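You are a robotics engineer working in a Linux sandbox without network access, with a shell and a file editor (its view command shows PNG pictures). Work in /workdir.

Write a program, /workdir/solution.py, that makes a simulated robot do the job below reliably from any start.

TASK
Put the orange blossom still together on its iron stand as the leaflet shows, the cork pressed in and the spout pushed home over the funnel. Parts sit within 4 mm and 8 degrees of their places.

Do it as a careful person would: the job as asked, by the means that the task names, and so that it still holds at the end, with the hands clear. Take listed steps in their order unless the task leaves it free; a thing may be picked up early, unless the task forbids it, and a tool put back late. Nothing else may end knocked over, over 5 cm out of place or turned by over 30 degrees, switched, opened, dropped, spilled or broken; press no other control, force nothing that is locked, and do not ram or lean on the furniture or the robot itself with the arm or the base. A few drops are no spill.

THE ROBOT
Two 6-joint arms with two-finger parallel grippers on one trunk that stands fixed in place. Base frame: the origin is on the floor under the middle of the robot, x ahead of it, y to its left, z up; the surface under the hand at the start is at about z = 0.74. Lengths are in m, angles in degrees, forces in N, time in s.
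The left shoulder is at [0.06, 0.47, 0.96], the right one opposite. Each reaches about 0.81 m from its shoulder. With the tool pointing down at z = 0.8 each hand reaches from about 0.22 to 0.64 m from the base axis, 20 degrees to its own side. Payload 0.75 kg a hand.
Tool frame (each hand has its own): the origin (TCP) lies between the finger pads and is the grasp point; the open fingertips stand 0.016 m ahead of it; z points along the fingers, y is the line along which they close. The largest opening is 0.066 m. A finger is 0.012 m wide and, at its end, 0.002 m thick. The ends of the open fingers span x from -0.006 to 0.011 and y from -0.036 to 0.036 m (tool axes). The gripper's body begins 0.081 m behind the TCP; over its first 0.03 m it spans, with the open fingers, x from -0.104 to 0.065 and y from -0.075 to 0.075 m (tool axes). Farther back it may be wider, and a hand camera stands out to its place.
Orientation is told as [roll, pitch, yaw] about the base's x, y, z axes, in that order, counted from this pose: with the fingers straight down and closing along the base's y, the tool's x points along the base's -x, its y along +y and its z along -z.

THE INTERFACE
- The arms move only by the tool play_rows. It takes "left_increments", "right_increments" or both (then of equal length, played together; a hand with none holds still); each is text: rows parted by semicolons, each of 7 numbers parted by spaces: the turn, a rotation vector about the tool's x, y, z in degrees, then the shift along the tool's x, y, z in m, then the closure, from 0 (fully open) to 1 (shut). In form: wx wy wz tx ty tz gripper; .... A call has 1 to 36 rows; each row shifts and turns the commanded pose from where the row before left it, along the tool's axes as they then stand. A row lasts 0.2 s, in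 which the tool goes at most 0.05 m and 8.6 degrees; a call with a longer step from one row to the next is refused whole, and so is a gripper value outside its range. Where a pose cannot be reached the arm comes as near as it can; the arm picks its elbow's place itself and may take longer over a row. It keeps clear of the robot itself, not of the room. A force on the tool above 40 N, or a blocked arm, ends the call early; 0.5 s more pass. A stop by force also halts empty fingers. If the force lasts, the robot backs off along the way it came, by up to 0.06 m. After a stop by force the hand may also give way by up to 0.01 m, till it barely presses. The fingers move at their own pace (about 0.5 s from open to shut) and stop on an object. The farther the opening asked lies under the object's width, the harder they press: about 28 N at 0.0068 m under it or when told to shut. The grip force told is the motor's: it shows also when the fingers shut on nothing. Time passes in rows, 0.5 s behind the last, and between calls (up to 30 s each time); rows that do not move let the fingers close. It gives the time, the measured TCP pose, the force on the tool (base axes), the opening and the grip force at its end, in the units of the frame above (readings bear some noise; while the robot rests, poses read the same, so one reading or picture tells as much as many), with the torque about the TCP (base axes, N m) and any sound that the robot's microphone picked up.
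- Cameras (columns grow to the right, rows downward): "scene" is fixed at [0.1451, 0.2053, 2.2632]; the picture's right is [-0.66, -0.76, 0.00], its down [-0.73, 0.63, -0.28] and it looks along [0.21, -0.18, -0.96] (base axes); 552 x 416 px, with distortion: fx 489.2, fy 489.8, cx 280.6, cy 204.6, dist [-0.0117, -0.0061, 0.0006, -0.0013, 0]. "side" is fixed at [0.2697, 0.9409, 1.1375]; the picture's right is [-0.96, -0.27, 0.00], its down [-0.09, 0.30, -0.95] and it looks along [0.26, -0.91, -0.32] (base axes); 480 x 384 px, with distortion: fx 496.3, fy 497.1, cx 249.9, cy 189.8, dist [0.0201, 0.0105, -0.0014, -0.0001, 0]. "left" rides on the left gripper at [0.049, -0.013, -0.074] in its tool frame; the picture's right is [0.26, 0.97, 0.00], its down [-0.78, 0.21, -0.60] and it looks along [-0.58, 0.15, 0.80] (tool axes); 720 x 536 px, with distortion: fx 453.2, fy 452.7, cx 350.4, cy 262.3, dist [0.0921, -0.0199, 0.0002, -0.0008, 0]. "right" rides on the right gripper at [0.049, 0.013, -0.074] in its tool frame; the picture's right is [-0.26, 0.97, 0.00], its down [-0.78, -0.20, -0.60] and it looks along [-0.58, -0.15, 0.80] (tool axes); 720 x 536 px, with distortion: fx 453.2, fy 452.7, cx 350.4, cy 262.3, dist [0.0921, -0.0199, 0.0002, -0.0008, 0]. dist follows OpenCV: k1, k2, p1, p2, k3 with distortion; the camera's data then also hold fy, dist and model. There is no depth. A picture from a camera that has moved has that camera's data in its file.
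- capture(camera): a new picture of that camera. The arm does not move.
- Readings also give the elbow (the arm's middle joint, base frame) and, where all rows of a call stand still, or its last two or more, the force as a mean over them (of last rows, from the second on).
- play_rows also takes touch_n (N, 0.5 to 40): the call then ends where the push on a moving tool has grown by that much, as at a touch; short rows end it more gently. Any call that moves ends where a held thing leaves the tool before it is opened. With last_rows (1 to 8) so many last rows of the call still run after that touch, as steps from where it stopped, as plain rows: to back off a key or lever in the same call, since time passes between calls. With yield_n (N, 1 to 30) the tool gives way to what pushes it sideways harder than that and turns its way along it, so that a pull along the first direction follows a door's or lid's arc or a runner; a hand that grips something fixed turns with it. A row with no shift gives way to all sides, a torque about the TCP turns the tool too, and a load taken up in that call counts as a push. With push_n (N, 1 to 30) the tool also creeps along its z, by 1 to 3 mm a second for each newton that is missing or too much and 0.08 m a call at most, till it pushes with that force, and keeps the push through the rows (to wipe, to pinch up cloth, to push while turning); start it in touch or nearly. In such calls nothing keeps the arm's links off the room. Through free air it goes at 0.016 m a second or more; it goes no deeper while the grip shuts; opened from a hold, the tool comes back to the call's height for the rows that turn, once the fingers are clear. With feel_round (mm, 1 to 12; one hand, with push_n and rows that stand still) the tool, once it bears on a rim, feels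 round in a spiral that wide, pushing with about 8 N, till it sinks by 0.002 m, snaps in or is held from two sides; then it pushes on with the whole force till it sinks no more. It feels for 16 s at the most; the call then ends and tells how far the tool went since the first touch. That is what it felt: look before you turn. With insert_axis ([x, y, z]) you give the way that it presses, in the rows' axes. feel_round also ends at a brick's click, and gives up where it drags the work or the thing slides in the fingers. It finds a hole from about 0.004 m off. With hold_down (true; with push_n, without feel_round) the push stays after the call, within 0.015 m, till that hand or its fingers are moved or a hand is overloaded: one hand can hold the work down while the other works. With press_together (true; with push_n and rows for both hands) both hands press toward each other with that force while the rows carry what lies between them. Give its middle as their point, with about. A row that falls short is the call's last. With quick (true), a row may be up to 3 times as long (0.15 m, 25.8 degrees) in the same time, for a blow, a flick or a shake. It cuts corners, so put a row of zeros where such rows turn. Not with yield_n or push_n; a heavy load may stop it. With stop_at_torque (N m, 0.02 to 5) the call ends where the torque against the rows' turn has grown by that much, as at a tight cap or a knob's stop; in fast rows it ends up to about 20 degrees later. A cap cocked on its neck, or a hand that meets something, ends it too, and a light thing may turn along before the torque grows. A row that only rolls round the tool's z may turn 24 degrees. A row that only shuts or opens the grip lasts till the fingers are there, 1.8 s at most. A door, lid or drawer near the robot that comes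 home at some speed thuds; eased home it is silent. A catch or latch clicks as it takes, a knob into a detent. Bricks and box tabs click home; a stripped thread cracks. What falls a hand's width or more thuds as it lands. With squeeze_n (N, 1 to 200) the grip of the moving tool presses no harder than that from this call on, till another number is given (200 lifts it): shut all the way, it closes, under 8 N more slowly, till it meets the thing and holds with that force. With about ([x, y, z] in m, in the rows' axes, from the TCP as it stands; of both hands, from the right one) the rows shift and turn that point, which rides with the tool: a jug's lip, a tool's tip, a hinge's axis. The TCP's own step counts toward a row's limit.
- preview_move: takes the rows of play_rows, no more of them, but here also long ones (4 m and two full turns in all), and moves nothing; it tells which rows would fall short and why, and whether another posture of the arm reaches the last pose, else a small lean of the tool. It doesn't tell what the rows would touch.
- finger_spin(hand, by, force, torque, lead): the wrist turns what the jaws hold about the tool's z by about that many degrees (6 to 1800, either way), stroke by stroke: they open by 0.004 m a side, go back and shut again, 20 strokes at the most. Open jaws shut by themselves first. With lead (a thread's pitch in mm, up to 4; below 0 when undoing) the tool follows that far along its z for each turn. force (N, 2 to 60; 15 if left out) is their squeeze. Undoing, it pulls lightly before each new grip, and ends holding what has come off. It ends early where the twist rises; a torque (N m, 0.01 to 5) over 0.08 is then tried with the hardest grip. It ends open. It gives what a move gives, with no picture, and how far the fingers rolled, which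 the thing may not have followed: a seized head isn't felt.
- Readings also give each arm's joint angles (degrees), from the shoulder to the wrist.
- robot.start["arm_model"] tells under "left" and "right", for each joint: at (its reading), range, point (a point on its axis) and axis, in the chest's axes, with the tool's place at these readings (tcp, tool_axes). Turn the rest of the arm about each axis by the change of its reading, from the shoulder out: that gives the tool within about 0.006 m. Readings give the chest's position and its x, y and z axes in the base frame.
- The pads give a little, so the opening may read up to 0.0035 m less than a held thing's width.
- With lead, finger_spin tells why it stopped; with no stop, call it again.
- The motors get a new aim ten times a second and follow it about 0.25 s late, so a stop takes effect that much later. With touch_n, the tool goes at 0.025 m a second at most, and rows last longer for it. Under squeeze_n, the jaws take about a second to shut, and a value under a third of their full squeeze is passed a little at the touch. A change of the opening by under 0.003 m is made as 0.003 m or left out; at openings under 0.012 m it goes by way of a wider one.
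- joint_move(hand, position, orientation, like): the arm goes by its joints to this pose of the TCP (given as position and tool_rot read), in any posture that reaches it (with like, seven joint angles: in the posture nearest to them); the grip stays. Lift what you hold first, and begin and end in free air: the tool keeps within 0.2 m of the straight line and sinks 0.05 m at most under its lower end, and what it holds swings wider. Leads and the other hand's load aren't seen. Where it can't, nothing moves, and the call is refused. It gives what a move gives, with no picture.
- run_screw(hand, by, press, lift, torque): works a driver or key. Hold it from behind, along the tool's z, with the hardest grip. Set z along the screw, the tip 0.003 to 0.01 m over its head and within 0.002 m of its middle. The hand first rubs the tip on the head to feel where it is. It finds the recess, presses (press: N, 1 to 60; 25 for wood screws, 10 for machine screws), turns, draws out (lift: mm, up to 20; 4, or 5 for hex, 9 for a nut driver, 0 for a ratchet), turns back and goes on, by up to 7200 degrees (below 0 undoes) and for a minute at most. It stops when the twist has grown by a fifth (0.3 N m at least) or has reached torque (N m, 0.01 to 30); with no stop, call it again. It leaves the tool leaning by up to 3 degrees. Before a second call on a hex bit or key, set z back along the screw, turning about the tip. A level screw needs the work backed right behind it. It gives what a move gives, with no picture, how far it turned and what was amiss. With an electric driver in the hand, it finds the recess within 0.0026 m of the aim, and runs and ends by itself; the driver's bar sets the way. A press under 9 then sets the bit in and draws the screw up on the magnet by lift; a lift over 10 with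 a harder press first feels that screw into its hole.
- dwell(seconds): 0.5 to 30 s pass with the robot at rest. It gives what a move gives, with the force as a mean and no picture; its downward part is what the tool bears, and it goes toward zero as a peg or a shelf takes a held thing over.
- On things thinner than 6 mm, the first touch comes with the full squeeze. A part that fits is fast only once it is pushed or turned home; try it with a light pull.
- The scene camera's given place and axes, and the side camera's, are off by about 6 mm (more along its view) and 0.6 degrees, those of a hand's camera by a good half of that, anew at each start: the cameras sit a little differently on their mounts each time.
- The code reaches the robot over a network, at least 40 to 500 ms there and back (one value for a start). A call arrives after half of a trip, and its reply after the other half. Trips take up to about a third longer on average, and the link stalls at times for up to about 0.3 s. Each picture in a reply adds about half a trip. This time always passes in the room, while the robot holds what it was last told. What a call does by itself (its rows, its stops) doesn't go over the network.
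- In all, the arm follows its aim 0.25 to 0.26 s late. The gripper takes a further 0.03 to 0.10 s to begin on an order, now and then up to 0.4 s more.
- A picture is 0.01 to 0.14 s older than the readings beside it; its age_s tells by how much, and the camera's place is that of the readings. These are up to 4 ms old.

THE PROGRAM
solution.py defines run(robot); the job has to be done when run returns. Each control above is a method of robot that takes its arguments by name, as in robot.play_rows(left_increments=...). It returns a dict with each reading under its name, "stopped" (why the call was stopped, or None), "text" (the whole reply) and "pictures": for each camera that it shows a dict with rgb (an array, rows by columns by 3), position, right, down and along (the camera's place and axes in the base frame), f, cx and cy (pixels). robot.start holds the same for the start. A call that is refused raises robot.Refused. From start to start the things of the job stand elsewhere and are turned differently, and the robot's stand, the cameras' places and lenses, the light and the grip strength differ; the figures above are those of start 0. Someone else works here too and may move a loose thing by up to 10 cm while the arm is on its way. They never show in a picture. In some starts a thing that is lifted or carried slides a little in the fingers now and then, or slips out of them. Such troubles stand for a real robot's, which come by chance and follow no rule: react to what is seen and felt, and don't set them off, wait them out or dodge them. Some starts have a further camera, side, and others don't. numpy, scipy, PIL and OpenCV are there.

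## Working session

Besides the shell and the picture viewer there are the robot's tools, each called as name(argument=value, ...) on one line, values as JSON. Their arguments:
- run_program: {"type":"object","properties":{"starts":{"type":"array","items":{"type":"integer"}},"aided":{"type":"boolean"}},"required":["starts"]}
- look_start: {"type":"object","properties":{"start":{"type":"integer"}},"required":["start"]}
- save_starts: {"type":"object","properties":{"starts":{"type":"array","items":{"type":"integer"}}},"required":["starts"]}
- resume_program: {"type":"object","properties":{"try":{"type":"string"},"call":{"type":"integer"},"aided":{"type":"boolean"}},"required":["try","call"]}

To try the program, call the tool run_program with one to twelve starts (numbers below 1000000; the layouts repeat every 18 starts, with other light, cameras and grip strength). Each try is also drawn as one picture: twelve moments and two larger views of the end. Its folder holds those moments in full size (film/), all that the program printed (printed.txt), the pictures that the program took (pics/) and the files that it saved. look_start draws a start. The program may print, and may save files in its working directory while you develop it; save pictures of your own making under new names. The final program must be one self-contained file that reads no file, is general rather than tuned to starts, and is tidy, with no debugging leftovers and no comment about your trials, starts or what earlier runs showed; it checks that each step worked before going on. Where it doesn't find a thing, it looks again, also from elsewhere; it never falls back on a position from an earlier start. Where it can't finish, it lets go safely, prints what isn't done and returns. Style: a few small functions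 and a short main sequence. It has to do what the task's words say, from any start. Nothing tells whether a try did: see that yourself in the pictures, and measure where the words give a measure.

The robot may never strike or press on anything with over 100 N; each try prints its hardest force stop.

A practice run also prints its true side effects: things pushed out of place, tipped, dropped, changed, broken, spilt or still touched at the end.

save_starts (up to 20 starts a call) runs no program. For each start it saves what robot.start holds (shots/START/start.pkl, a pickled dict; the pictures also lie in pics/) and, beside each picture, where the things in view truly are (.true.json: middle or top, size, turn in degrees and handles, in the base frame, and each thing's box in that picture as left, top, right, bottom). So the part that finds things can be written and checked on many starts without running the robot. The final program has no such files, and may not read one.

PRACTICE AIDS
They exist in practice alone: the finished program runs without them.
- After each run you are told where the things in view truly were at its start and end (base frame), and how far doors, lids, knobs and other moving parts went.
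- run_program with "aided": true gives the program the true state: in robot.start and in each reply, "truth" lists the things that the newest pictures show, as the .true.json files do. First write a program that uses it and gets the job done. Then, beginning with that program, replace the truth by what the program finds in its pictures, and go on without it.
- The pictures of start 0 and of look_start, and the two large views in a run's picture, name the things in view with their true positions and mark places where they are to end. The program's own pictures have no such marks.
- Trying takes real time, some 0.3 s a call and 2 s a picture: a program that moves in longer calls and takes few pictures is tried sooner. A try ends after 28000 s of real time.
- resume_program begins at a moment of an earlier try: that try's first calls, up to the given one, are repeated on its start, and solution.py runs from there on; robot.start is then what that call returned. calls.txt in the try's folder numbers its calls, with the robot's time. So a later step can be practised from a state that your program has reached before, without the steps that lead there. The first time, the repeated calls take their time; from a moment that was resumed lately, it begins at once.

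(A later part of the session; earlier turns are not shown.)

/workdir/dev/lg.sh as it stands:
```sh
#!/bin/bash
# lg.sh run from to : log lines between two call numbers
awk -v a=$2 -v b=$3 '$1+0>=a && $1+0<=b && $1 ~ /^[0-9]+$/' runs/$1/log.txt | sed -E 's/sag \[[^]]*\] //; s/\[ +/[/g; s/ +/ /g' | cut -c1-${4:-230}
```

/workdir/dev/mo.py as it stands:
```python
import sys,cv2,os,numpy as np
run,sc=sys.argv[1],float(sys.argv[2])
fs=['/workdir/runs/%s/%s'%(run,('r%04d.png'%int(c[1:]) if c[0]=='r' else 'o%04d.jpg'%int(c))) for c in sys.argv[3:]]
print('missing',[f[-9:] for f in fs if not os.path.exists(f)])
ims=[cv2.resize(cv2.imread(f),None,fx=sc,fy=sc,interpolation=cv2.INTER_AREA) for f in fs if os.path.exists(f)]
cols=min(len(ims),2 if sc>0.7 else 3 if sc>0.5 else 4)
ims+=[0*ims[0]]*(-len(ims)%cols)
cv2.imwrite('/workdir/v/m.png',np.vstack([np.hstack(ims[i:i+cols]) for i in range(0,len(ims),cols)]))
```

```bash
cd /workdir && dev/lg.sh 018_start11 385 404 200; echo; dev/lg.sh 018_start11 428 462 210
```

```text
385 837 go r 18 at [368 -121 866] miss [0.2 2. 4.1] 0.8d F [2. 0.8 2.3] gap 65.7
386 837 look r funne 0.78 spout 0.58 stand 0.68 funne 0.79 LOST cork
387 847 go r 23 at [318 -475 1102] miss [-2.1 -4.4 2.1] 1.2d F [4.1 0. 3.5] gap 65.7
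388 854 go l 15 at [245 621 1017] miss [1.5 -0.2 1.8] 0.5d F [-0.6 0.3 1.6] gap 65.7
389 854 look l LOST cork
390 861 go l 14 at [292 473 1076] miss [2.1 0.6 -5.2] 1.4d F [-3.6 -0.2 -2.7] gap 65.7
391 861 look l LOST cork
392 868 go l 11 at [344 348 1081] miss [-0.8 -1.1 0.2] 0.8d F [-4. 1.4 -4.3] gap 65.7
393 868 look l stand 0.76 pan 0.75 coole 0.81 lid 0.86 spout 0.87 boile 0.82 funne 0.89 cork 0.89 funne 0.78 bottl 0.83 LOST cork
394 874 go l 11 at [318 102 1081] miss [-2.4 0.4 -0.8] 0.8d F [-4.7 7.5 -4. ] gap 65.7
395 874 look l coole 0.78 pan 0.73 stand 0.85 boile 0.79 spout 0.85 funne 0.88 cork 0.88 lid 0.89 ring 0.70 funne 0.81 bottl 0.78 +cork | err [5. -6.5 0.3] tilt 179.3/180.0
396 881 go l 18 at [318 471 1105] miss [-1.5 1.4 5.1] 1.4d F [4.3 -0.8 3.5] gap 65.7
397 886 go r 16 at [327 -127 859] miss [-5.3 9. -3.4] 1.4d F [-1.1 -1.6 2.4] gap 65.7
398 886 look r stand 0.85 funne 0.87 spout 0.60 funne 0.74 cork 0.90 +cork | err [4.9 -5.5 -0.3] tilt 178.5/180.0
398 886 LEG cork right ease 0.55 to cooler tilt 52 az -28 -> tilt 128 az 62
398 886 ===== take
399 897 Trying again: the arm stopped (right hand out of reach, approached as far as the arm can).
399 897 ===== recover
401 901 grip r gap 60.9 force 0.2
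402 904 go r 8 at [257 -10 849] miss [2.2 6.7 -3.3] 1.8d F [0.4 -0.9 -3.3] gap 60.9
402 904 ===== inspect
403 909 go r 7 at [268 -16 862] miss [-1.4 -1.9 0.6] 0.4d F [1.7 6.6 -2.7] gap 65.7
404 909 look r lid 0.84 funne 0.87 cork 0.87 stand 0.60 bottl 0.79 +cork | err [5. -6.7 0. ] tilt 177.8/180.0
404 909 LEG cork right ease 0.54 to cooler tilt 51 az 89 -> tilt 128 az 62
404 909 ===== take

428 973 look l coole 0.80 f 0.64 f 0.47 cork 0.83 | err [4.1 -7.9 0.8] tilt 0.8/1.0 rel [-2. -0.2 -0.9] off [1.2 -0.1 17.6] pad [0.5 -0.3 -3.4 0.4 0.3 0.6]
429 973 look r cork 0.57 coole 0.64 | err [4.2 -7.5 0.9] tilt 0.1/1.0 rel [-1.7 0.6 -0.4] off [1.5 0.8 18.2] pad [0.3 -0.3 -3. 0.1 0.5 1.1]
429 973 offset 18.1 1.7 turned 0.1
430 976 go r 1 at [496 -78 987] miss [1.4 -1. -0.5] 0.2d F [1.9 -0.1 1.7] gap 20.4
431 976 look l coole 0.81 f 0.46 f 0.65 cork 0.76 | err [4.9 -7.9 0.2] tilt 0.6/1.0 rel [-1.1 -0.1 -1.3] off [1. -2. 15.1] pad [0.4 -0.3 -3.9 0.3 0.5 0.7]
432 976 look r cork 0.58 coole 0.69 | err [5. -7.5 1.5] tilt 0.2/1.0 rel [-1.6 0.4 -0.3] off [0.5 -1.5 15.2] pad [0.4 -0.3 -3.2 0.1 0.6 1.2]
432 976 offset 15.2 1.5 turned 0.2
433 980 go r 1 at [496 -77 985] miss [0.6 -0.8 -4. ] 0.6d F [3.8 2.2 -5.1] gap 20.4
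434 980 look l coole 0.80 f 0.64 f 0.41 cork 0.78 | err [4.9 -8.6 0.3] tilt 0.5/2.0 rel [-1.3 -0.7 -1.3] off [0.9 -0.6 12.1] pad [0.3 -0.3 -3.7 0.3 0.7 0.9]
435 980 look r cork 0.60 coole 0.70 | err [4.7 -8.2 0.6] tilt 0.4/2.0 rel [-1.9 0. -0.7] off [0.2 0.2 12.8] pad [0.3 -0.3 -3.2 0.2 0.7 1.2]
435 980 offset 12.8 0.2 turned 0.5
435 980 ===== seat.lower
436 984 go r 3 at [495 -75 979] miss [-0.6 1.8 1. ] 0.2d F [-3.7 -3.2 4.2] gap 20.4
437 985 go r 3 at [494 -76 975] miss [-1.6 0.9 1.9] 0.3d F [-1.8 -1.8 3.3] gap 20.4
438 987 go r 3 at [495 -76 974] miss [-0.8 1.1 4.4] 1.0d F [-5.1 -3.2 6. ] gap 20.4
439 988 go r 2 at [496 -78 973] miss [0.3 -0.9 3.6] 0.8d F [2.1 2.4 11. ] gap 20.4
440 988 look l coole 0.77 f 0.77 f 0.43 cork 0.87 | err [4. -8.6 0.8] tilt 0.7/1.0 rel [-2.2 -1.7 0. ] off [-0.2 -0.3 2.2] pad [0.5 -0.3 -4.1 0.6 0.2 0.6]
441 988 look r coole 0.65 cork 0.65 | err [4.5 -7.4 0.8] tilt 0.1/1.0 rel [-1.6 -0. -0.1] off [0.4 0.4 2.3] pad [0.4 -0.2 -3.6 0.3 0. 1. ]
441 988 offset 2.3 0.5 turned 0.6
441 988 ===== seat.press
442 992 go r 2 at [497 -79 974] miss [0.9 -0.8 3. ] 0.3d F [-5.4 -1.3 10. ] gap 20.4
442 992 press [2.2 1.2] 10.008780339348833 0.07818565385554468 None
443 993 go r 2 at [497 -79 973] miss [0.4 -0. 2.8] 0.6d F [-3.8 -1.4 11.5] gap 20.4
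443 993 press [2.1 0.4] 11.51107634250169 0.2767828793498425 None
444 995 go r 2 at [497 -80 973] miss [0.3 -1.1 2.5] 0.8d F [3.6 2. 14.2] gap 20.4
444 995 press [1.7 1. ] 14.180932410761134 -1.0159493367345607 None
445 996 go r 2 at [496 -80 973] miss [-0. -1.4 2.9] 0.6d F [3.5 2.4 14. ] gap 20.4
445 996 press [1.7 1.3] 13.976614999593071 0.47097938425846736 None
446 998 go r 2 at [497 -80 973] miss [0.2 -1.5 2.8] 0.4d F [0.1 -1.5 17.5] gap 20.4
446 998 press [1.5 1.4] 17.515013979212725 -0.41337590401115326 None
447 999 go r 2 at [497 -79 973] miss [0.6 -0.1 3.2] 0.2d F [-1.2 -2.4 18.3] gap 20.4
447 999 press [1.7 0.6] 18.32345069826165 -0.4262796839481342 None
448 1001 go r 2 at [497 -78 973] miss [0.4 0.3 3.2] 0.1d F [0.2 -0.4 18.2] gap 20.4
448 1001 press [1.9 0.5] 18.203379487712247 -0.2208182356453167 None
449 1002 go r 2 at [497 -78 973] miss [0.3 0.4 3. ] 0.1d F [-3. -2.5 19.1] gap 20.4
449 1002 press [1.9 0.5] 19.122982519936567 0.8748731249195711 None
450 1004 go r 2 at [497 -79 973] miss [0.2 -0.5 2.7] 0.6d F [-2.9 -2.3 21.2] gap 20.4
450 1004 press [1.6 0.5] 21.220822799868298 0.3858365462090689 None
451 1005 go r 2 at [497 -79 973] miss [0.2 -0.6 2.8] 0.7d F [1. -0.6 22.1] gap 20.4
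451 1005 press [1.4 0.6] 22.10594127688463 -0.8140849329720147 None
452 1006 go r 2 at [497 -80 973] miss [0.3 -1.2 2.8] 0.5d F [2.9 0.6 23.1] gap 20.4
452 1006 press [1.3 1.1] 23.094712606541115 0.18496174126259282 None
453 1008 go r 2 at [497 -80 972] miss [0.4 -1.2 2.8] 0.6d F [-1. -2.9 27.6] gap 20.4
453 1008 press [1.1 1.2] 27.62839628271909 -0.21395401283679705 None
454 1009 go r 2 at [497 -80 972] miss [0.6 -1. 2.8] 0.5d F [-3.3 -4.3 30. ] gap 20.4
454 1009 press [0.9 1.1] 30.041225487586246 0.4938496321362045 None
456 1011 look l coole 0.80 f 0.75 f 0.41 cork 0.85 | err [4.1 -8.6 0.7] tilt 1.4/2.0 rel [-1.9 -1.6 -0.2] off [0.3 -0.2 2. ] pad [0.3 -0.2 -3.8 0.6 0.4 0.5]
457 1011 look r coole 0.64 cork 0.61 | err [4.2 -8.4 0.9] tilt 1.9/2.0 rel [-1.6 -1.2 -0.1] off [0.6 0.2 2.2] pad [0.3 -0.2 -3.5 0.4 0.2 1. ]
457 1011 offset 2.2 0.6 turned 1.7
457 1011 ===== let_go
459 1017 grip r gap 33.3 force 0.0
460 1020 go r 9 at [476 -109 946] miss [-0.9 2.5 -2.5] 1.5d F [1.2 1.5 0.9] gap 33.3
461 1020 look l coole 0.79 f 0.84 cork 0.84 f 0.63 | err [5.6 -8.5 0. ] tilt 1.1/0.0 rel [-0.4 -0.6 -1.6] off [0.8 0.6 0.9]
462 1020 look r coole 0.71 pan 0.66 cork 0.83 | err [4.9 -8.1 0.5] tilt 0.7/0.0 rel [-1.2 -0.6 -1. ] off [-0.1 0.4 1.2]
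462 1020 SITS cork True 0.4 -0.0 0.0
462 1020 ===== inspect
```

```bash
cd /workdir && dev/lg.sh 018_start13 396 419 190 | sed -E 's/([0-9]\.[0-9])[0-9]{6,}/\1/g' | grep -v "^4[01][0-9] [0-9]* go.*XX"; echo ...; dev/lg.sh 018_start13 442 485 190 | sed -E 's/([0-9]\.[0-9])[0-9]{6,}/\1/g' | grep -E "press|offset|SITS|====|rel" | tail -32
```

```text
396 796 go r 2 at [472 -91 971] miss [0.4 -0.6 4.5] 0.9d F [2.5 1.3 9.2] gap 20.7
397 796 look l coole 0.73 pan 0.66 f 0.83 cork 0.70 f 0.86 | err [2.7 3.8 0.7] tilt 1.5/1.0 rel [0. -1.2 -0.5] off [0.1 -0.4 2.6] pad [2.2 -0.1 -0.5 2. -0.8 -1.1]
398 796 look r coole 0.65 cork 0.57 f 0.83 pan 0.77 | err [3.7 4.2 -0.2] tilt 1.5/1.0 rel [0.2 -0.8 -1. ] off [0.2 0.1 2.3] pad [2.3 0.2 -0.5 2.1 -1.5 -1.3]
398 796 offset 2.3 0.5 turned 1.4
398 796 ===== seat.press
399 798 go r 2 at [471 -91 969] miss [-0.6 0.2 1.4] 0.2d F [0.9 1.2 10.5] gap 20.7
399 798 press [0.8 0.7] 10.4 0.6 None
400 800 go r 2 at [472 -90 968] miss [-0.3 0.7 2.3] 0.4d F [-4.2 -1.6 12.7] gap 20.5
400 800 press [0.1 0.7] 12.7 0.3 None
401 801 go r 2 at [472 -91 968] miss [-0.3 0.2 2.7] 0.6d F [-1. 0.8 14.6] gap 20.5
401 801 press [-0.2 0.3] 14.5 0.0 None
402 802 go r 2 at [472 -92 967] miss [-0.1 -0.9 2.2] 0.6d F [2.7 0.5 15.9] gap 20.7
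402 802 press [-0.7 0.9] 15.8 1.3 None
403 803 go r 2 at [472 -92 967] miss [0.1 -0.7 2.2] 0.3d F [-5.3 -3.4 17.5] gap 20.7
403 803 press [-0.8 0.7] 17.5 0.4 None
404 804 go r 2 at [472 -91 968] miss [0.3 0. 2.7] 0.3d F [-6.4 -3.2 18.1] gap 20.7
404 804 press [-0.3 0.3] 18.1 0.0 None
405 805 go r 2 at [472 -91 968] miss [0.4 0.1 2.7] 0.2d F [-6.7 -4. 20.6] gap 20.7
405 805 press [-0.3 0.5] 20.6 0.9 None
406 806 go r 2 at [472 -91 968] miss [0.5 0.1 2.6] 0.2d F [-1.9 -2.2 19.4] gap 20.7
406 806 press [-0.4 0.5] 19.4 1.0 None
407 807 go r 2 at [472 -91 966] miss [0.2 -0.3 1.2] 0.5d F [2.6 -1.5 19.5] gap 20.7
407 807 press [-1.8 0.4] 19.5 -0.0 None
409 808 look l coole 0.74 pan 0.63 f 0.79 cork 0.68 f 0.86 | err [3. 4.6 -0.6] tilt 2.0/2.0 rel [0.8 -0.4 -1.8] off [-0.2 0.7 0.2] pad [3.2 0.3 0. 2.1 -0.5 -1.5]
410 808 look r coole 0.60 cork 0.55 pan 0.73 f 0.67 | err [3.8 4.8 -1.1] tilt 2.2/2.0 rel [1.3 -0.5 -1.8] off [0.4 0.7 0.3] pad [3.3 0.4 -0.2 2.5 -0.6 -1.9]
410 808 offset 0.3 1.1 turned 1.4
410 808 ===== let_go
412 813 grip r gap 32.6 force 0.1
413 816 go r 7 at [472 -128 950] miss [0.7 0.4 4.5] 0.3d F [1.5 1.5 2.2] gap 32.6
414 816 look l coole 0.46 pan 0.68 cork 0.80 f 0.88 f 0.89 | err [4.8 4.8 -1.5] tilt 2.5/0.0 rel [1.8 2.4 -3.2] off [0.8 4.3 0.4]
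415 816 look r coole 0.58 pan 0.58 f 0.48 cork 0.68 | err [2.9 6.1 -0. ] tilt 2.5/0.0 rel [0.8 1.9 -2. ] off [-0.1 3.7 1.1]
415 816 SITS cork False 3.7 1.1 2.4
415 816 SITS cork False 3.7 1.1 2.4
415 816 LEG cork right ease 1.00 to cooler tilt 31 az 55 -> tilt 30 az 109
415 816 ===== take
416 826 go l 31 at [315 468 1105] miss [-4.5 -2.8 5. ] 1.8d F [3.2 -0.7 0.8] gap 66.0
418 842 go r 43 at [454 -108 1031] miss [-2.2 -3.4 -2.9] 0.9d F [1.2 0.3 2.2] gap 49.5
419 842 look r coole 0.73 pan 0.74 cork 0.17 funne 0.75 | err [2.6 6.5 0. ] tilt 2.6/0.0 rel [0.3 2.1 -1.6] off [-0.1 3.7 1.1]
419 842 Trying again: the cork isn't where it was.
419 842 ===== recover
...
446 893 look r coole 0.70 pan 0.76 cork 0.66 funne 0.71 | err [3.4 5.1 -0.9] tilt 2.4/0.0 rel [1.2 0.3 -2.9] off [0.9 1.8 -0.3]
451 900 look r coole 0.70 cork 0.61 funne 0.69 | err [3.4 5.8 -1.1] tilt 2.0/1.0 rel [1.4 1. -2.9] off [0.2 3.4 30.4] pad [0.6 -0.2 -1.6 -0.6 -1.1 0.5]
451 900 ===== seat.run
454 914 look l coole 0.81 f 0.63 cork 0.87 f 0.81 | err [3.1 3. -0. ] tilt 4.4/2.0 rel [1.3 -1.9 -1.5] off [2.1 -1.4 38. ] pad [1.3 -0.4 -3. 0.9 2.5 -0.5]
455 914 look r coole 0.72 cork 0.56 pan 0.63 spout 0.88 f 0.30 | err [2.3 3.7 1.2] tilt 3.9/2.0 rel [-0.5 -0.6 -0.3] off [0.2 -0.2 37.9] pad [0.9 0.1 -2.8 0.3 1.9 -0.2]
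455 914 offset 38.0 1.3 turned 3.6
458 924 look l coole 0.87 f 0.62 f 0.71 cork 0.86 | err [2.3 2.5 0.5] tilt 0.5/2.0 rel [-0.3 -1.9 -0.9] off [0.5 -1.5 27.2] pad [1.4 0. -2.8 0.1 1.9 -0. ]
459 924 look r coole 0.72 cork 0.61 f 0.79 pan 0.76 spout 0.86 | err [2.1 3.6 0.8] tilt 0.8/2.0 rel [-0.8 -0.4 -0.8] off [-0.2 -0.1 27.4] pad [0.9 0.1 -2.5 0.6 0.8 -0.2]
459 924 offset 27.4 0.1 turned 1.0
461 926 look l coole 0.87 f 0.61 f 0.69 cork 0.85 | err [2.7 3.2 0.3] tilt 0.1/2.0 rel [-0.1 -1.1 -1.1] off [-0.4 -0.7 16. ] pad [1.4 -0. -2.3 0.6 1.1 -0.1]
462 926 look r coole 0.70 cork 0.47 pan 0.71 f 0.85 spout 0.86 | err [2.4 3.5 0.5] tilt 0.4/2.0 rel [-0.7 -0.2 -1.2] off [-1. 0.1 15.9] pad [1. -0.1 -2.5 0.3 0.8 0.1]
462 926 offset 15.9 1.1 turned 0.5
462 926 ===== seat.lower
468 933 look l coole 0.85 f 0.57 f 0.70 cork 0.82 | err [2.9 3.2 -0. ] tilt 1.3/1.0 rel [-0. -0.7 -1.5] off [0.6 -0.3 0.6] pad [1.5 -0.2 -2. 0.5 2. 0. ]
469 933 look r coole 0.69 pan 0.70 cork 0.52 spout 0.79 f 0.84 ring 0.76 | err [2.7 3.7 0.2] tilt 1.4/1.0 rel [-0.5 0.1 -1.4] off [0.1 0.5 0.6] pad [1. -0.1 -2.4 1.4 0.7 -0.5]
469 933 offset 0.6 0.8 turned 1.5
469 933 ===== seat.press
470 936 press [0.6 0.7] 1.8 2.6 None
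471 937 press [0.3 0.3] 10.3 1.3 None
472 938 press [-0.3 0.1] 12.8 1.0 None
473 939 press [-0.4 0.2] 19.2 -0.8 None
474 940 press [-0. 0.9] 11.8 0.6 None
475 942 press [-0.4 0.5] 13.8 -0.4 None
476 943 press [-1.4 0.2] 17.9 -0.4 snap
478 944 look l coole 0.83 f 0.57 f 0.70 cork 0.82 | err [2.9 3.2 0.8] tilt 0.9/0.0 rel [0.1 -1.5 0.2] off [0.8 -0.1 -0.7] pad [1.3 -0.2 -2.4 1.5 1.7 -0.5]
479 944 look r coole 0.69 pan 0.70 cork 0.50 spout 0.79 f 0.81 ring 0.78 | err [2.6 3.6 1.1] tilt 1.6/0.0 rel [-0.3 -0.9 0.3] off [0.3 0.4 -0.5] pad [0.6 0. -2.8 2.2 2.2 -1.1]
479 944 offset -0.5 0.7 turned 1.5
479 944 ===== let_go
483 952 look l coole 0.85 f 0.65 f 0.81 cork 0.89 | err [2.8 3.6 0. ] tilt 1.6/0.0 rel [0.1 -0.4 -1.6] off [0.7 -0.1 -0.5]
484 952 look r coole 0.66 f 0.60 pan 0.78 cork 0.82 f 0.82 spout 0.89 | err [2.6 3.7 0. ] tilt 2.5/0.0 rel [-0.2 -0.2 -1.6] off [0.5 0.1 -0.7]
484 952 SITS cork True 0.5 0.0 0.0
484 952 ===== inspect
```

```bash
cd /workdir && dev/lg.sh 018_start13 641 700 215 | sed -E 's/([0-9]\.[0-9])[0-9]{6,}/\1/g; s/look (.) .*(spout [0-9.]+).*\| err/look \1 \2 err/' | head -100
```

```text
641 1282 look l spout 0.78 err [3.2 4.9 -0.6] tilt 90.8/90.0 yaw -110.6/-111.0 pad [-1.2 0.5 -1.7 -1.1 0. -0.1]
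641 1282 ===== seat.run
643 1294 go l 44 at [511 164 927] miss [-0.6 2.8 -1. ] 0.8d F [0.8 -1.5 2. ] gap 15.8
644 1301 go r 29 at [371 84 1008] miss [-3.3 3.8 -16.4] 2.0d F [-0.2 -0.1 1.8] gap 66.0
645 1301 look r spout 0.69 err [2.3 3.5 1.4] tilt 1.7/1.0 yaw 81.1/79.0 off [11.7 67.2 -2.3] pad [-1.1 0.5 -1.5 -1.1 -1.3 0.9]
646 1301 look l spout 0.78 err [3.3 3.3 0.9] tilt 0.6/1.0 yaw 79.4/79.0 off [12.8 67. -2.8] pad [-1.1 0.5 -1.9 -0.5 0.3 -0.2]
646 1301 offset 68.3 3.2 turned 0.8
647 1304 go l 3 at [510 146 930] miss [1.5 -1.7 1.3] 0.3d F [-2.2 4.5 1.8] gap 15.8
648 1308 go r 14 at [363 107 1022] miss [-2.8 2.9 -0.6] 0.3d F [0.3 4. 2.3] gap 66.0
649 1308 look r spout 0.79 err [2.3 3.8 -0.1] tilt 0.8/1.0 yaw 79.1/78.0 rel [-0.1 0.4 -0.1] off [11.2 48.1 1.8] pad
650 1308 look l spout 0.73 err [2.3 3.9 0.2] tilt 0.6/1.0 yaw 78.9/78.0 rel [-0.1 0.4 0.2] off [11.2 48.2 2. ] pad [-1. 0.4 -2.2 -0.3 0.1 -0.4]
650 1308 offset 49.5 2.3 turned 0.6
651 1311 go l 2 at [506 139 926] miss [-0.8 0.1 -1.7] 0.4d F [-3.1 3.1 2.1] gap 15.8
652 1311 look r spout 0.82 err [2.4 3.9 -0.8] tilt 0.7/1.0 yaw 78.8/78.0 rel [-0.2 0.4 -0.7] off [7.1 42.2 -1.8] pad [-1. 0.4 -2.2 -0.3 -0
653 1311 look l spout 0.77 err [2.2 3.9 -0.5] tilt 1.0/1.0 yaw 78.6/78.0 rel [-0.4 0.5 -0.4] off [7. 42.3 -1.5] pad [-1. 0.4 -2. -0.6 0.1 -0.4]
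653 1311 offset 42.8 2.2 turned 0.6
654 1313 go l 1 at [506 137 928] miss [0.2 0.3 0.6] 0.4d F [-1.3 3.3 2.8] gap 15.8
655 1313 look r spout 0.80 err [2. 3.2 0. ] tilt 0.8/1.0 yaw 79.9/79.0 rel [-0.8 -0.3 0.4] off [7.6 40.5 1.2] pad [-1.2 0.4 -1.
656 1313 look l spout 0.77 err [2. 3.1 0.2] tilt 0.7/1.0 yaw 79.4/79.0 rel [-0.8 -0.3 0.5] off [7.6 40.4 1.4] pad [-1.1 0.4 -2. -0.6 0. -0.4]
656 1313 offset 41.1 0.9 turned 0.6
656 1313 ===== seat.lower
657 1316 go l 2 at [505 130 927] miss [-0.1 -1.1 -0.5] 0.2d F [-2.7 3.5 1.9] gap 15.8
658 1317 go l 3 at [505 127 928] miss [1.3 2.6 0.2] 0.1d F [-3.1 5.9 3.2] gap 15.8
659 1318 go l 3 at [504 120 928] miss [0.4 -1.1 0.2] 0.3d F [-2. 4.1 2.9] gap 15.8
660 1320 go l 4 at [502 110 927] miss [0.6 -0.8 0.3] 0.5d F [-1. 4.2 4.4] gap 15.8
661 1321 go l 4 at [499 102 928] miss [0.4 1.8 0.5] 0.3d F [0.8 4.7 5.2] gap 15.8
662 1322 go l 3 at [498 96 928] miss [0.4 0.9 0.4] 0.5d F [-1.9 5.7 6.3] gap 15.8
663 1323 go l 1 at [498 95 927] miss [0.1 0.6 0.1] 0.4d F [1.7 1.3 3.7] gap 15.8
664 1324 go l 1 at [498 95 927] miss [0. 0.4 -0.1] 0.3d F [4. -1.1 4.4] gap 15.8
665 1324 look r lid 0.69 pan 0.61 coole 0.65 funne 0.33 f 0.58 | err [1.4 2.2 -1.1] tilt 0.5/1.0 yaw 78.8/78.0 rel [-2.3 -2.3 -0.8] off [-1. -1.6 -1.3] pad [-1.1 0.5 -2. -0.6 0. -0.4]
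666 1324 look l spout 0.74 err [1.6 3.5 -0.7] tilt 0.3/1.0 yaw 79.3/78.0 rel [-2.1 -0. 0.2] off [-0.7 0.6 -0.4] pad [-1.3 0.5 -1.7 -0.8 -0.1 -0.9]
666 1324 offset 0.5 0.5 turned 0.6
666 1324 ===== seat.brace
668 1341 go r 54 at [468 -132 929] miss [3.5 -4.6 3.6] 0.8d F [-4.5 -1.7 2.8] gap 66.0
669 1341 look r coole 0.68 lid 0.68 pan 0.51 cork 0.76 | err [1.3 3.6 -0.3] tilt 0.2/0.0 yaw 78.9/78.0 rel [-1.7 -0.8 -0.2] off [-1.3 -0. -0.4] pad [-1.3 0.5 -1.7 -0.8 -0.1 -0.9]
670 1344 go r 5 at [469 -96 929] miss [-0.9 1.3 1. ] 0.5d F [-4.2 -3.2 2.4] gap 66.0
671 1344 look r coole 0.66 lid 0.76 pan 0.43 cork 0.80 | err [1.2 3.5 -0.3] tilt 0.2/0.0 yaw 78.8/78.0 rel [-1.8 -0.8 -0.3] off [-1.3 0. -0.4] pad [-1.3 0.5 -1.7 -0.8 -0.1 -0.9]
672 1346 go r 2 at [475 -82 928] miss [1.7 -0.6 -0.3] 0.1d F [-4.8 -2.7 2.7] gap 66.0
673 1346 look r pan 0.47 coole 0.67 lid 0.78 cork 0.53 | err [1.1 3.6 -0.3] tilt 0.4/0.0 yaw 78.8/78.0 rel [-1.7 -0.4 -0.1] off [-1.3 0.3 -0.4] pad [-1.3 0.5 -1.7 -0.8 -0.1 -0.9]
674 1348 go r 3 at [474 -75 928] miss [-0.2 1.3 0.7] 0.1d F [-3.2 -3. 2.3] gap 66.0
675 1348 go r 1 at [474 -74 927] miss [-0.4 -0.3 -0.3] 0.0d F [-4. -3.1 1.5] gap 66.0
675 1348 ===== seat.press
676 1350 go l 2 at [497 93 927] miss [0.7 1.8 -0.1] 0.5d F [-3.4 10.1 6.6] gap 15.8
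676 1350 go r 2 at [476 -73 927] miss [0.8 0.2 -0.3] 0.1d F [-5.2 -5.8 1.5] gap 66.0
676 1350 press [-1. 0.4] 9.3 -6.6 None
678 1353 go r 7 at [463 -125 928] miss [-0.9 2.3 1. ] 0.3d F [5. 2.1 -4.3] gap 66.0
679 1359 go r 27 at [505 -166 1020] miss [1.1 -4.3 -2.8] 0.7d F [-6.8 -2.9 -1.8] gap 66.0
680 1359 look r coole 0.76 lid 0.57 pan 0.65 cork 0.84 | err [0.9 3.8 -0.2] tilt 0.6/0.0 yaw 79.1/78.0 rel [0.5 -1.2 -0.3] off [2.7 -1.3 -0.4] pad [-1.3 0.4 -1.7 -0.8 -0.1 -0.9]
681 1359 look l spout 0.74 err [0.1 4.8 -1. ] tilt 0.8/0.0 yaw 79.7/78.0 rel [0.1 -0.1 -1.1] off [2.2 -0.3 -1.3] pad [-0.5 0.4 -2.1 -0.1 -0.7 -1.1]
681 1359 offset 0.2 3.0 turned 1.1
681 1359 ===== seat.lower
682 1363 go l 2 at [497 95 927] miss [1.7 2.4 -0.9] 0.8d F [4.2 -2.3 4. ] gap 15.8
683 1364 go l 2 at [496 95 927] miss [0.8 2.4 -0.6] 0.2d F [3.9 -0.5 2.2] gap 15.8
684 1364 look r coole 0.75 lid 0.55 pan 0.68 cork 0.83 | err [0.1 4.8 -0.4] tilt 0.4/1.0 yaw 79.1/78.0 rel [-0.4 -0.5 -0.4] off [0.7 0.3 -0.4] pad [-0.5 0.4 -2.1 -0.1 -0.7 -1.1]
685 1364 look l spout 0.74 err [0.9 4.5 -0.2] tilt 0.7/1.0 yaw 78.4/78.0 rel [0.4 -1.1 -0.2] off [1.6 -0.3 -0.4] pad [-0.4 0.4 -2.2 -0.4 -0.6 -1.1]
685 1364 offset -0.0 1.4 turned 0.6
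685 1364 ===== seat.brace
686 1372 go r 27 at [458 -126 929] miss [-2.9 1.4 1.1] 0.6d F [-4.6 -2.1 2.4] gap 66.0
687 1372 look r coole 0.71 pan 0.50 lid 0.61 cork 0.74 | err [1.3 4. -0.1] tilt 0.9/1.0 yaw 78.2/78.0 rel [-0.1 -1.1 -0.3] off [1. -0.3 -0.4] pad [-0.4 0.4 -2.2 -0.4 -0.6 -1.1]
688 1375 go r 4 at [469 -99 927] miss [1.6 -1.4 -0.7] 0.3d F [-4.8 -3.2 1.6] gap 66.0
689 1375 look r coole 0.64 lid 0.77 pan 0.50 cork 0.80 | err [1.2 3.9 -0.1] tilt 0.9/1.0 yaw 78.2/78.0 rel [-0.3 -0.9 -0.2] off [0.8 -0.1 -0.5] pad [-0.4 0.4 -2.2 -0.4 -0.6 -1.1]
690 1376 go r 3 at [471 -82 927] miss [-0.6 -0.1 -0.7] 0.2d F [-3.6 -2.6 2.2] gap 66.0
691 1376 look r coole 0.69 pan 0.49 lid 0.80 cork 0.52 | err [1.1 4. -0.2] tilt 0.9/1.0 yaw 78.2/78.0 rel [-0.2 -0.8 -0.1] off [1. -0. -0.4] pad [-0.4 0.4 -2.2 -0.4 -0.6 -1.1]
692 1378 go r 3 at [473 -76 927] miss [0.8 0.4 -0.7] 0.1d F [-4.5 -2.4 1.4] gap 66.0
693 1380 go r 2 at [473 -75 927] miss [0.8 -1.9 -0.5] 0.2d F [-7.9 -10.4 3.6] gap 66.0
693 1380 ===== seat.press
694 1380 go l 2 at [498 95 927] miss [2.6 3. -0.7] 0.6d F [-3.1 8.2 3.9] gap 15.8
694 1380 go r 2 at [474 -75 927] miss [1.6 -1.2 -0.8] 0.5d F [-5.2 -7.8 3. ] gap 66.0
694 1380 press [1. 2.4] 7.4 -8.6 None
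695 1382 go l 2 at [497 95 927] miss [2. 2.7 -0.8] 0.7d F [5.8 0.4 -0.5] gap 15.8
695 1382 go r 2 at [474 -75 927] miss [1.4 -1. -0.6] 0.2d F [-3.9 -6.3 0.8] gap 66.0
695 1382 press [1.1 2. ] 1.5 -6.9 None
696 1383 go l 2 at [496 96 927] miss [1. 2.9 -0.5] 0.5d F [8.1 1.4 -0.8] gap 15.8
696 1383 go r 2 at [474 -74 927] miss [1.2 -0.7 -0.6] 0.1d F [-0.9 -7.2 -0.2] gap 66.0
696 1383 press [1.3 0.8] 2.9 -7.2 None
697 1384 go l 2 at [496 96 927] miss [0.8 2.7 -0.3] 0.4d F [0.1 11.4 -0.3] gap 15.8
697 1384 go r 2 at [473 -74 927] miss [0.8 -0.8 -0.7] 0.1d F [5.7 -4.1 -3.4] gap 66.0
697 1384 press [1.1 0.5] 11.2 -2.9 None
698 1385 go l 2 at [496 95 927] miss [1.5 2.3 -0.7] 0.4d F [-3.3 16.4 4.4] gap 15.8
698 1385 go r 2 at [473 -75 927] miss [0.6 -1.4 -0.9] 0.3d F [5.2 -5.8 -3.8] gap 66.0
698 1385 press [0.7 1.3] 15.4 -4.7 None
699 1386 go l 2 at [497 95 927] miss [2. 2.1 -0.8] 0.4d F [0.3 13.6 1.2] gap 15.8
699 1386 go r 2 at [471 -74 927] miss [-1.1 -0.6 -0.6] 0.4d F [-2.8 -11. -4. ] gap 66.0
699 1386 press [0.2 1.9] 13.4 -11.3 None
700 1387 go l 2 at [497 95 927] miss [2.2 2.7 -0.8] 0.4d F [4.6 11.9 -1.7] gap 15.8
700 1387 go r 2 at [471 -74 927] miss [-1.5 -0. -0.3] 0.5d F [-6.9 -15.6 -1.3] gap 66.0
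700 1387 press [0.3 2. ] 12.5 -16.6 None
```

```bash
cd /workdir && dev/lg.sh 018_start13 701 790 215 | sed -E 's/([0-9]\.[0-9])[0-9]{6,}/\1/g' | grep -E "press \[|SOUND|STOP|Trying|====|offset|SITS|LEG" | cut -c1-110 | paste - - | column -t -s$'\t' | cut -c1-200; echo; dev/lg.sh 018_start11 668 840 215 | sed -E 's/([0-9]\.[0-9])[0-9]{6,}/\1/g' | grep -E "press \[|SOUND|STOP|Trying|offset|SITS|LEG" | cut -c1-110 | head -20; python3 dev/mo.py 018_start13 0.6 649 656 665 666 673 680
```

```text
682 1587 Trying again: the spout can't be found.
708 1672 Trying again: the spout can't be found.
724 1713 Trying again: the spout can't be found.
740 1754 Trying again: the spout can't be found.
756 1794 Trying again: the spout can't be found.
772 1834 Trying again: the spout can't be found.
788 1874 Trying again: the spout can't be found.
804 1916 Trying again: the spout can't be found.
820 1956 Trying again: the spout can't be found.
836 1997 Trying again: the spout can't be found.
missing []bash: column: command not found
```

View /workdir/v/m.png

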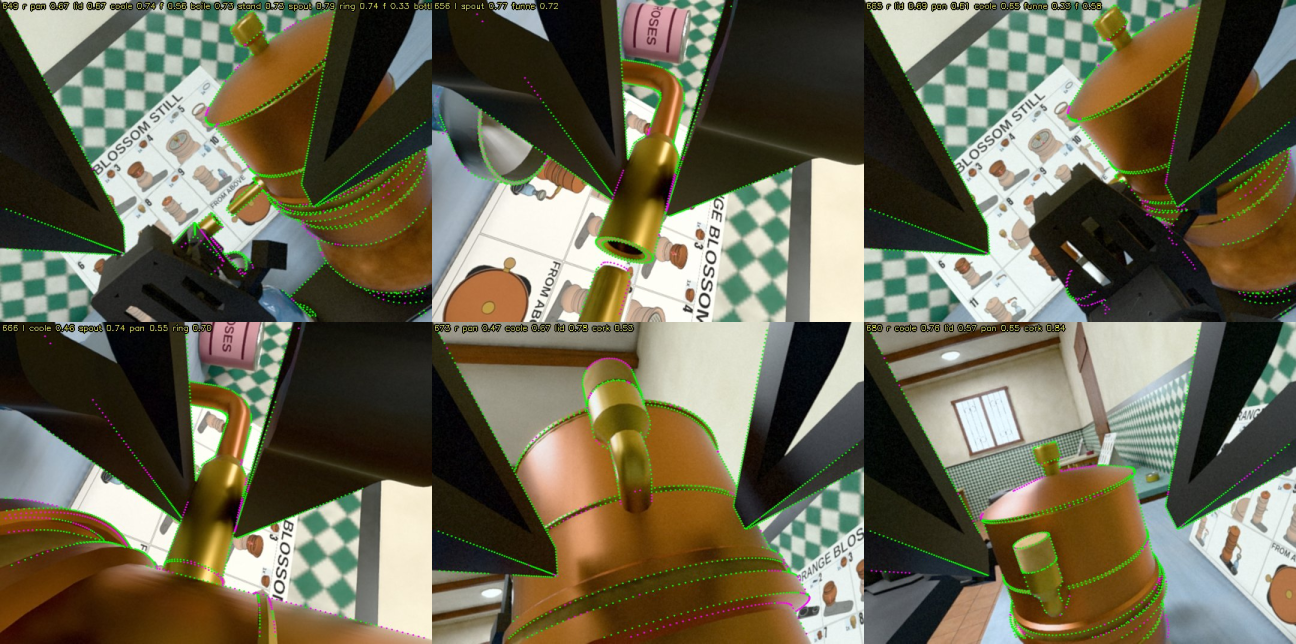

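```bash
cd /workdir && dev/lg.sh 018_start13 701 790 215 | sed -E 's/([0-9]\.[0-9])[0-9]{6,}/\1/g' | grep -E "press \[|SOUND|STOP|Trying|====|offset|SITS|LEG" | cut -c1-130 | paste - - | cut -c1-200; grep -A3 "LEG spout" runs/018_start11/log.txt | head -1;  dev/lg.sh 018_start11 36 42 200; dev/lg.sh 018_start11 669 682 170 | grep look; python3 dev/mo.py 018_start11 0.6 37 41 671 673 675 677 679 681 682
```

```text
701 1388 press [0.5 2.2] 12.5 -20.3 None	702 1389 press [1.3 2.5] 11.8 -20.5 None
703 1390 press [2. 0.6] 10.1 -11.6 None	704 1391 press [0.6 3.5] 19.9 -10.3 None
705 1393 press [0.5 2. ] 15.9 -14.5 None	706 1394 press [0.2 1.3] 14.3 -16.8 None
707 1395 press [0.1 1.4] 20.3 -17.7 None	708 1396 press [-3.4 0.6] 18.4 -14.8 None
714 1412 offset 0.5 3.3 turned 1.2	714 1412 ===== seat.lower
718 1417 offset 2.3 2.7 turned 1.1	718 1417 ===== seat.brace
727 1438 ===== seat.press	728 1440 press [4.6 4.2] 1.6 2.6 None
729 1441 press [2.9 2.7] 1.4 2.2 None	730 1442 press [-1.3 1.2] 3.4 0.1 None
736 1458 offset 0.5 1.3 turned 1.6	736 1458 ===== let_go
741 1466 SITS spout False 2.5 -7.0 5.9	741 1466 SITS spout False 2.5 -7.0 5.9
741 1466 LEG spout left ease 1.00 to cooler tilt 72 az -61 -> tilt 69 az -65	741 1466 ===== take
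744 1486 Trying again: the arm stopped (left hand out of reach, approached as far as the arm can).	744 1486 ===== recover
747 1491 SITS spout False 2.5 -7.0 5.9	747 1491 LEG spout left ease 1.00 to cooler tilt 72 az -61 -> tilt 69 az -65
747 1491 ===== take	758 1511 ===== seat.run
759 1517 SOUND heard thud	764 1524 offset 80.5 33.3 turned 16.9
770 1533 offset 62.4 31.8 turned 16.9	777 1540 Trying again: the spout doesn't show in the hand.
777 1540 ===== recover	780 1550 ===== set_down
784 1568 STOP stopped in row 3 (left hand): the force on the tool passed its limit at 41 N (the readings are from after the stop);	784 1568 ===== end
 21   78 LEG spout left ease 0.83 to [ 311.    29.6] tilt 3 az 77 -> tilt 0 az -120
 36 114 go l 2 at [324 51 759] miss [0.1 -1.8 2.8] 0.5d F [-3.3 5.5 3.7] gap 15.9
 37 115 go l 2 at [325 50 758] miss [1.6 -2.6 1.8] 0.9d F [2.6 -4.7 8.1] gap 15.9
 37 115 ===== let_go
 39 118 grip l gap 27.6 force 0.0
 40 122 go l 10 at [325 51 821] miss [2.6 -0.7 2. ] 0.6d F [0.4 0.9 -4.2] gap 27.6
 41 122 look l spout 0.86 funne 0.58 sieve 0.81 | err [5.7 -5.6 -2.1] tilt 89.3/90.0 yaw 59.6/59.0
 41 122 LEG pull left [589.8 12.3] 122 [526.2 89.9] 113
 41 122 ===== take
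 42 127 go l 16 at [517 58 814] miss [1.6 -3.9 2.6] 0.6d F [-6.4 5.2 1.1] gap 32.7
670 1556 look l stand 0.73 pan 0.62 boile 0.58 bottl 0.82 LOST spout
672 1561 look l pan 0.72 stand 0.76 coole 0.80 boile 0.66 funne 0.87 funne 0.78 bottl 0.79 +spout | err [7.7 -6.7 -0.5] tilt 89.9/90.0 yaw 61.4/59.0
674 1566 look l stand 0.73 pan 0.65 boile 0.48 bottl 0.83 funne 0.89 LOST spout
676 1572 look l stand 0.78 pan 0.72 coole 0.81 boile 0.67 funne 0.86 funne 0.78 bottl 0.81 +spout | err [7.1 -6.4 -0.1] tilt 89.2/90.0 yaw 61.6/59.0
678 1577 look l stand 0.73 pan 0.64 boile 0.48 bottl 0.83 LOST spout
680 1582 look l stand 0.79 pan 0.72 coole 0.81 boile 0.67 funne 0.84 funne 0.79 bottl 0.82 +spout | err [7.3 -6.4 -0.4] tilt 89.3/90.0 yaw 61.4/59.0
682 1587 look l stand 0.73 pan 0.64 boile 0.46 bottl 0.83 LOST spout
missing ['o0037.jpg', 'o0671.jpg', 'o0673.jpg', 'o0675.jpg', 'o0677.jpg', 'o0679.jpg', 'o0681.jpg']
```

```bash
cd /workdir && python3 dev/mo.py 018_start11 0.6 670 672 674 && cp v/m.png v/a.png && python3 dev/mo.py 018_start13 0.6 713 736 740 741 750 758 && python3 -c "
import cv2,numpy as np; cv2.imwrite('v/m.png',np.vstack([cv2.imread('v/a.png'),cv2.imread('v/m.png')]))"; dev/lg.sh 018_start13 706 760 215 | grep -E "go |grip|SOUND" | cut -c1-100 | paste - - 
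```

```text
missing []
missing []
706 1394 go l 2 at [496 95 927] miss [1.5 2.4 -0.8] 0.4d F [12.4 12.2 2.4] gap 15.8	706 1394 go r 2 at [472 -74 927] miss [-0.3 -0. -0.7] 0.3d F [-7.8 -15.6 -4.5] gap 66.0
707 1395 go l 2 at [496 95 927] miss [1.4 2.6 -0.8] 0.4d F [8.4 19.1 0. ] gap 15.8	707 1395 go r 2 at [472 -74 928] miss [-0.1 -0.2 -0.2] 0.4d F [-9.3 -16.2 -4.6] gap 66.0
708 1396 go l 2 at [495 91 927] miss [0.3 -0.6 -0.1] 0.5d F [7. 17.5 -3.8] gap 15.8	708 1396 go r 2 at [473 -74 930] miss [0.7 0. 1.7] 0.2d F [-8.2 -13.5 -3. ] gap 66.0
710 1400 go r 7 at [461 -126 927] miss [-0.8 2. -0.1] 0.2d F [4.7 2.6 -4.2] gap 66.0	712 1412 go r 48 at [365 24 1021] miss [4.1 -2.6 -3.4] 1.6d F [-3.3 -6.9 -1.2] gap 66.0
715 1416 go l 2 at [495 94 926] miss [-0. 3.3 -2.6] 1.0d F [5.2 -4.4 -4.6] gap 15.8	716 1417 go l 2 at [496 91 931] miss [1.5 0.2 2.7] 0.4d F [-1.2 6.1 -0.6] gap 15.8
720 1431 go r 48 at [465 -132 929] miss [2.5 -0.4 2.2] 1.0d F [-4.4 -2.5 1.8] gap 66.0	722 1434 go r 4 at [468 -104 926] miss [0.8 -1.1 0.1] 0.5d F [-4.3 -1.7 2.1] gap 66.0
724 1435 go r 3 at [470 -87 926] miss [-0.3 -1. -0.1] 0.2d F [-4.7 -2.9 2.4] gap 66.0	726 1437 go r 3 at [472 -81 926] miss [0.7 0.8 -0.9] 0.3d F [-4.7 -2.6 3.9] gap 66.0
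727 1438 go r 2 at [473 -79 925] miss [1.2 -0.7 -1.1] 0.3d F [-0.8 -2.4 -0.8] gap 66.0	728 1440 go l 3 at [496 92 927] miss [2.6 4.3 -3.7] 0.4d F [1.9 1.3 0.5] gap 15.8
728 1440 go r 3 at [472 -77 928] miss [-0.2 1.3 1.4] 0.4d F [5.1 1.9 -4.1] gap 66.0	729 1441 go l 3 at [494 91 928] miss [0.3 1.4 -2.5] 0.5d F [3.8 0.9 -4.8] gap 15.8
729 1441 go r 3 at [471 -78 927] miss [-0.8 0.6 0.5] 0.4d F [3.7 1.7 -3.2] gap 66.0	730 1442 go l 2 at [494 86 931] miss [0.7 -1.5 0.8] 0.3d F [1.6 3.4 -5.3] gap 15.8
730 1442 go r 2 at [472 -79 926] miss [0. -1. -0.3] 0.2d F [1.2 -0.1 -0.7] gap 66.0	732 1446 go r 7 at [461 -131 925] miss [-0.6 1.5 0.3] 0.4d F [4.4 2. -3.6] gap 66.0
734 1458 go r 48 at [363 21 1025] miss [3.4 -1.6 -2.9] 1.3d F [-3.7 -7.6 -1.5] gap 66.0	738 1463 grip l gap 28.2 force 1.1
739 1466 go l 10 at [445 101 928] miss [-1.1 3. -3.6] 0.6d F [3.2 -3.3 -4.2] gap 27.7	742 1474 go r 26 at [317 -472 1105] miss [-2.6 -0.2 3.9] 2.1d F [4. 0.6 1.5] gap 66.0
746 1488 grip l gap 55.7 force 0.1	747 1491 go l 9 at [230 277 862] miss [1.4 -1.9 -1.6] 0.4d F [0.1 -0.9 -4. ] gap 55.9
749 1501 go l 21 at [480 140 941] miss [1.2 -0.9 -3.5] 1.2d F [-3. 1.8 1.4] gap 44.9	751 1503 go l 3 at [491 119 935] miss [-1.2 0.9 -0.8] 0.4d F [-4.9 2.5 1.1] gap 44.9
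753 1505 go l 3 at [497 106 932] miss [-1.2 -0.6 0.3] 0.3d F [-3.7 2.5 1.9] gap 44.9	754 1506 go l 3 at [503 100 928] miss [1.6 0.6 -0.6] 0.4d F [-3.4 3.5 1. ] gap 44.9
755 1508 grip l gap 15.0 force 32.8	756 1510 go l 6 at [500 101 942] miss [-3.3 0.4 -15.9] 1.9d F [0. -0.4 -9.3] gap 15.0
757 1511 go l 3 at [501 100 956] miss [-2. -0.5 -2.6] 0.5d F [-0.4 -1.7 -9. ] gap 15.6	759 1517 SOUND heard thud
759 1517 go l 14 at [534 175 961] miss [15.2 11.1 27.2] 4.7d F [3.7 5.3 6.1] gap 15.8	760 1524 go r 31 at [392 111 970] miss [-7.9 5.6 -11.5] 1.4d F [-0.1 2.8 2. ] gap 66.0
```

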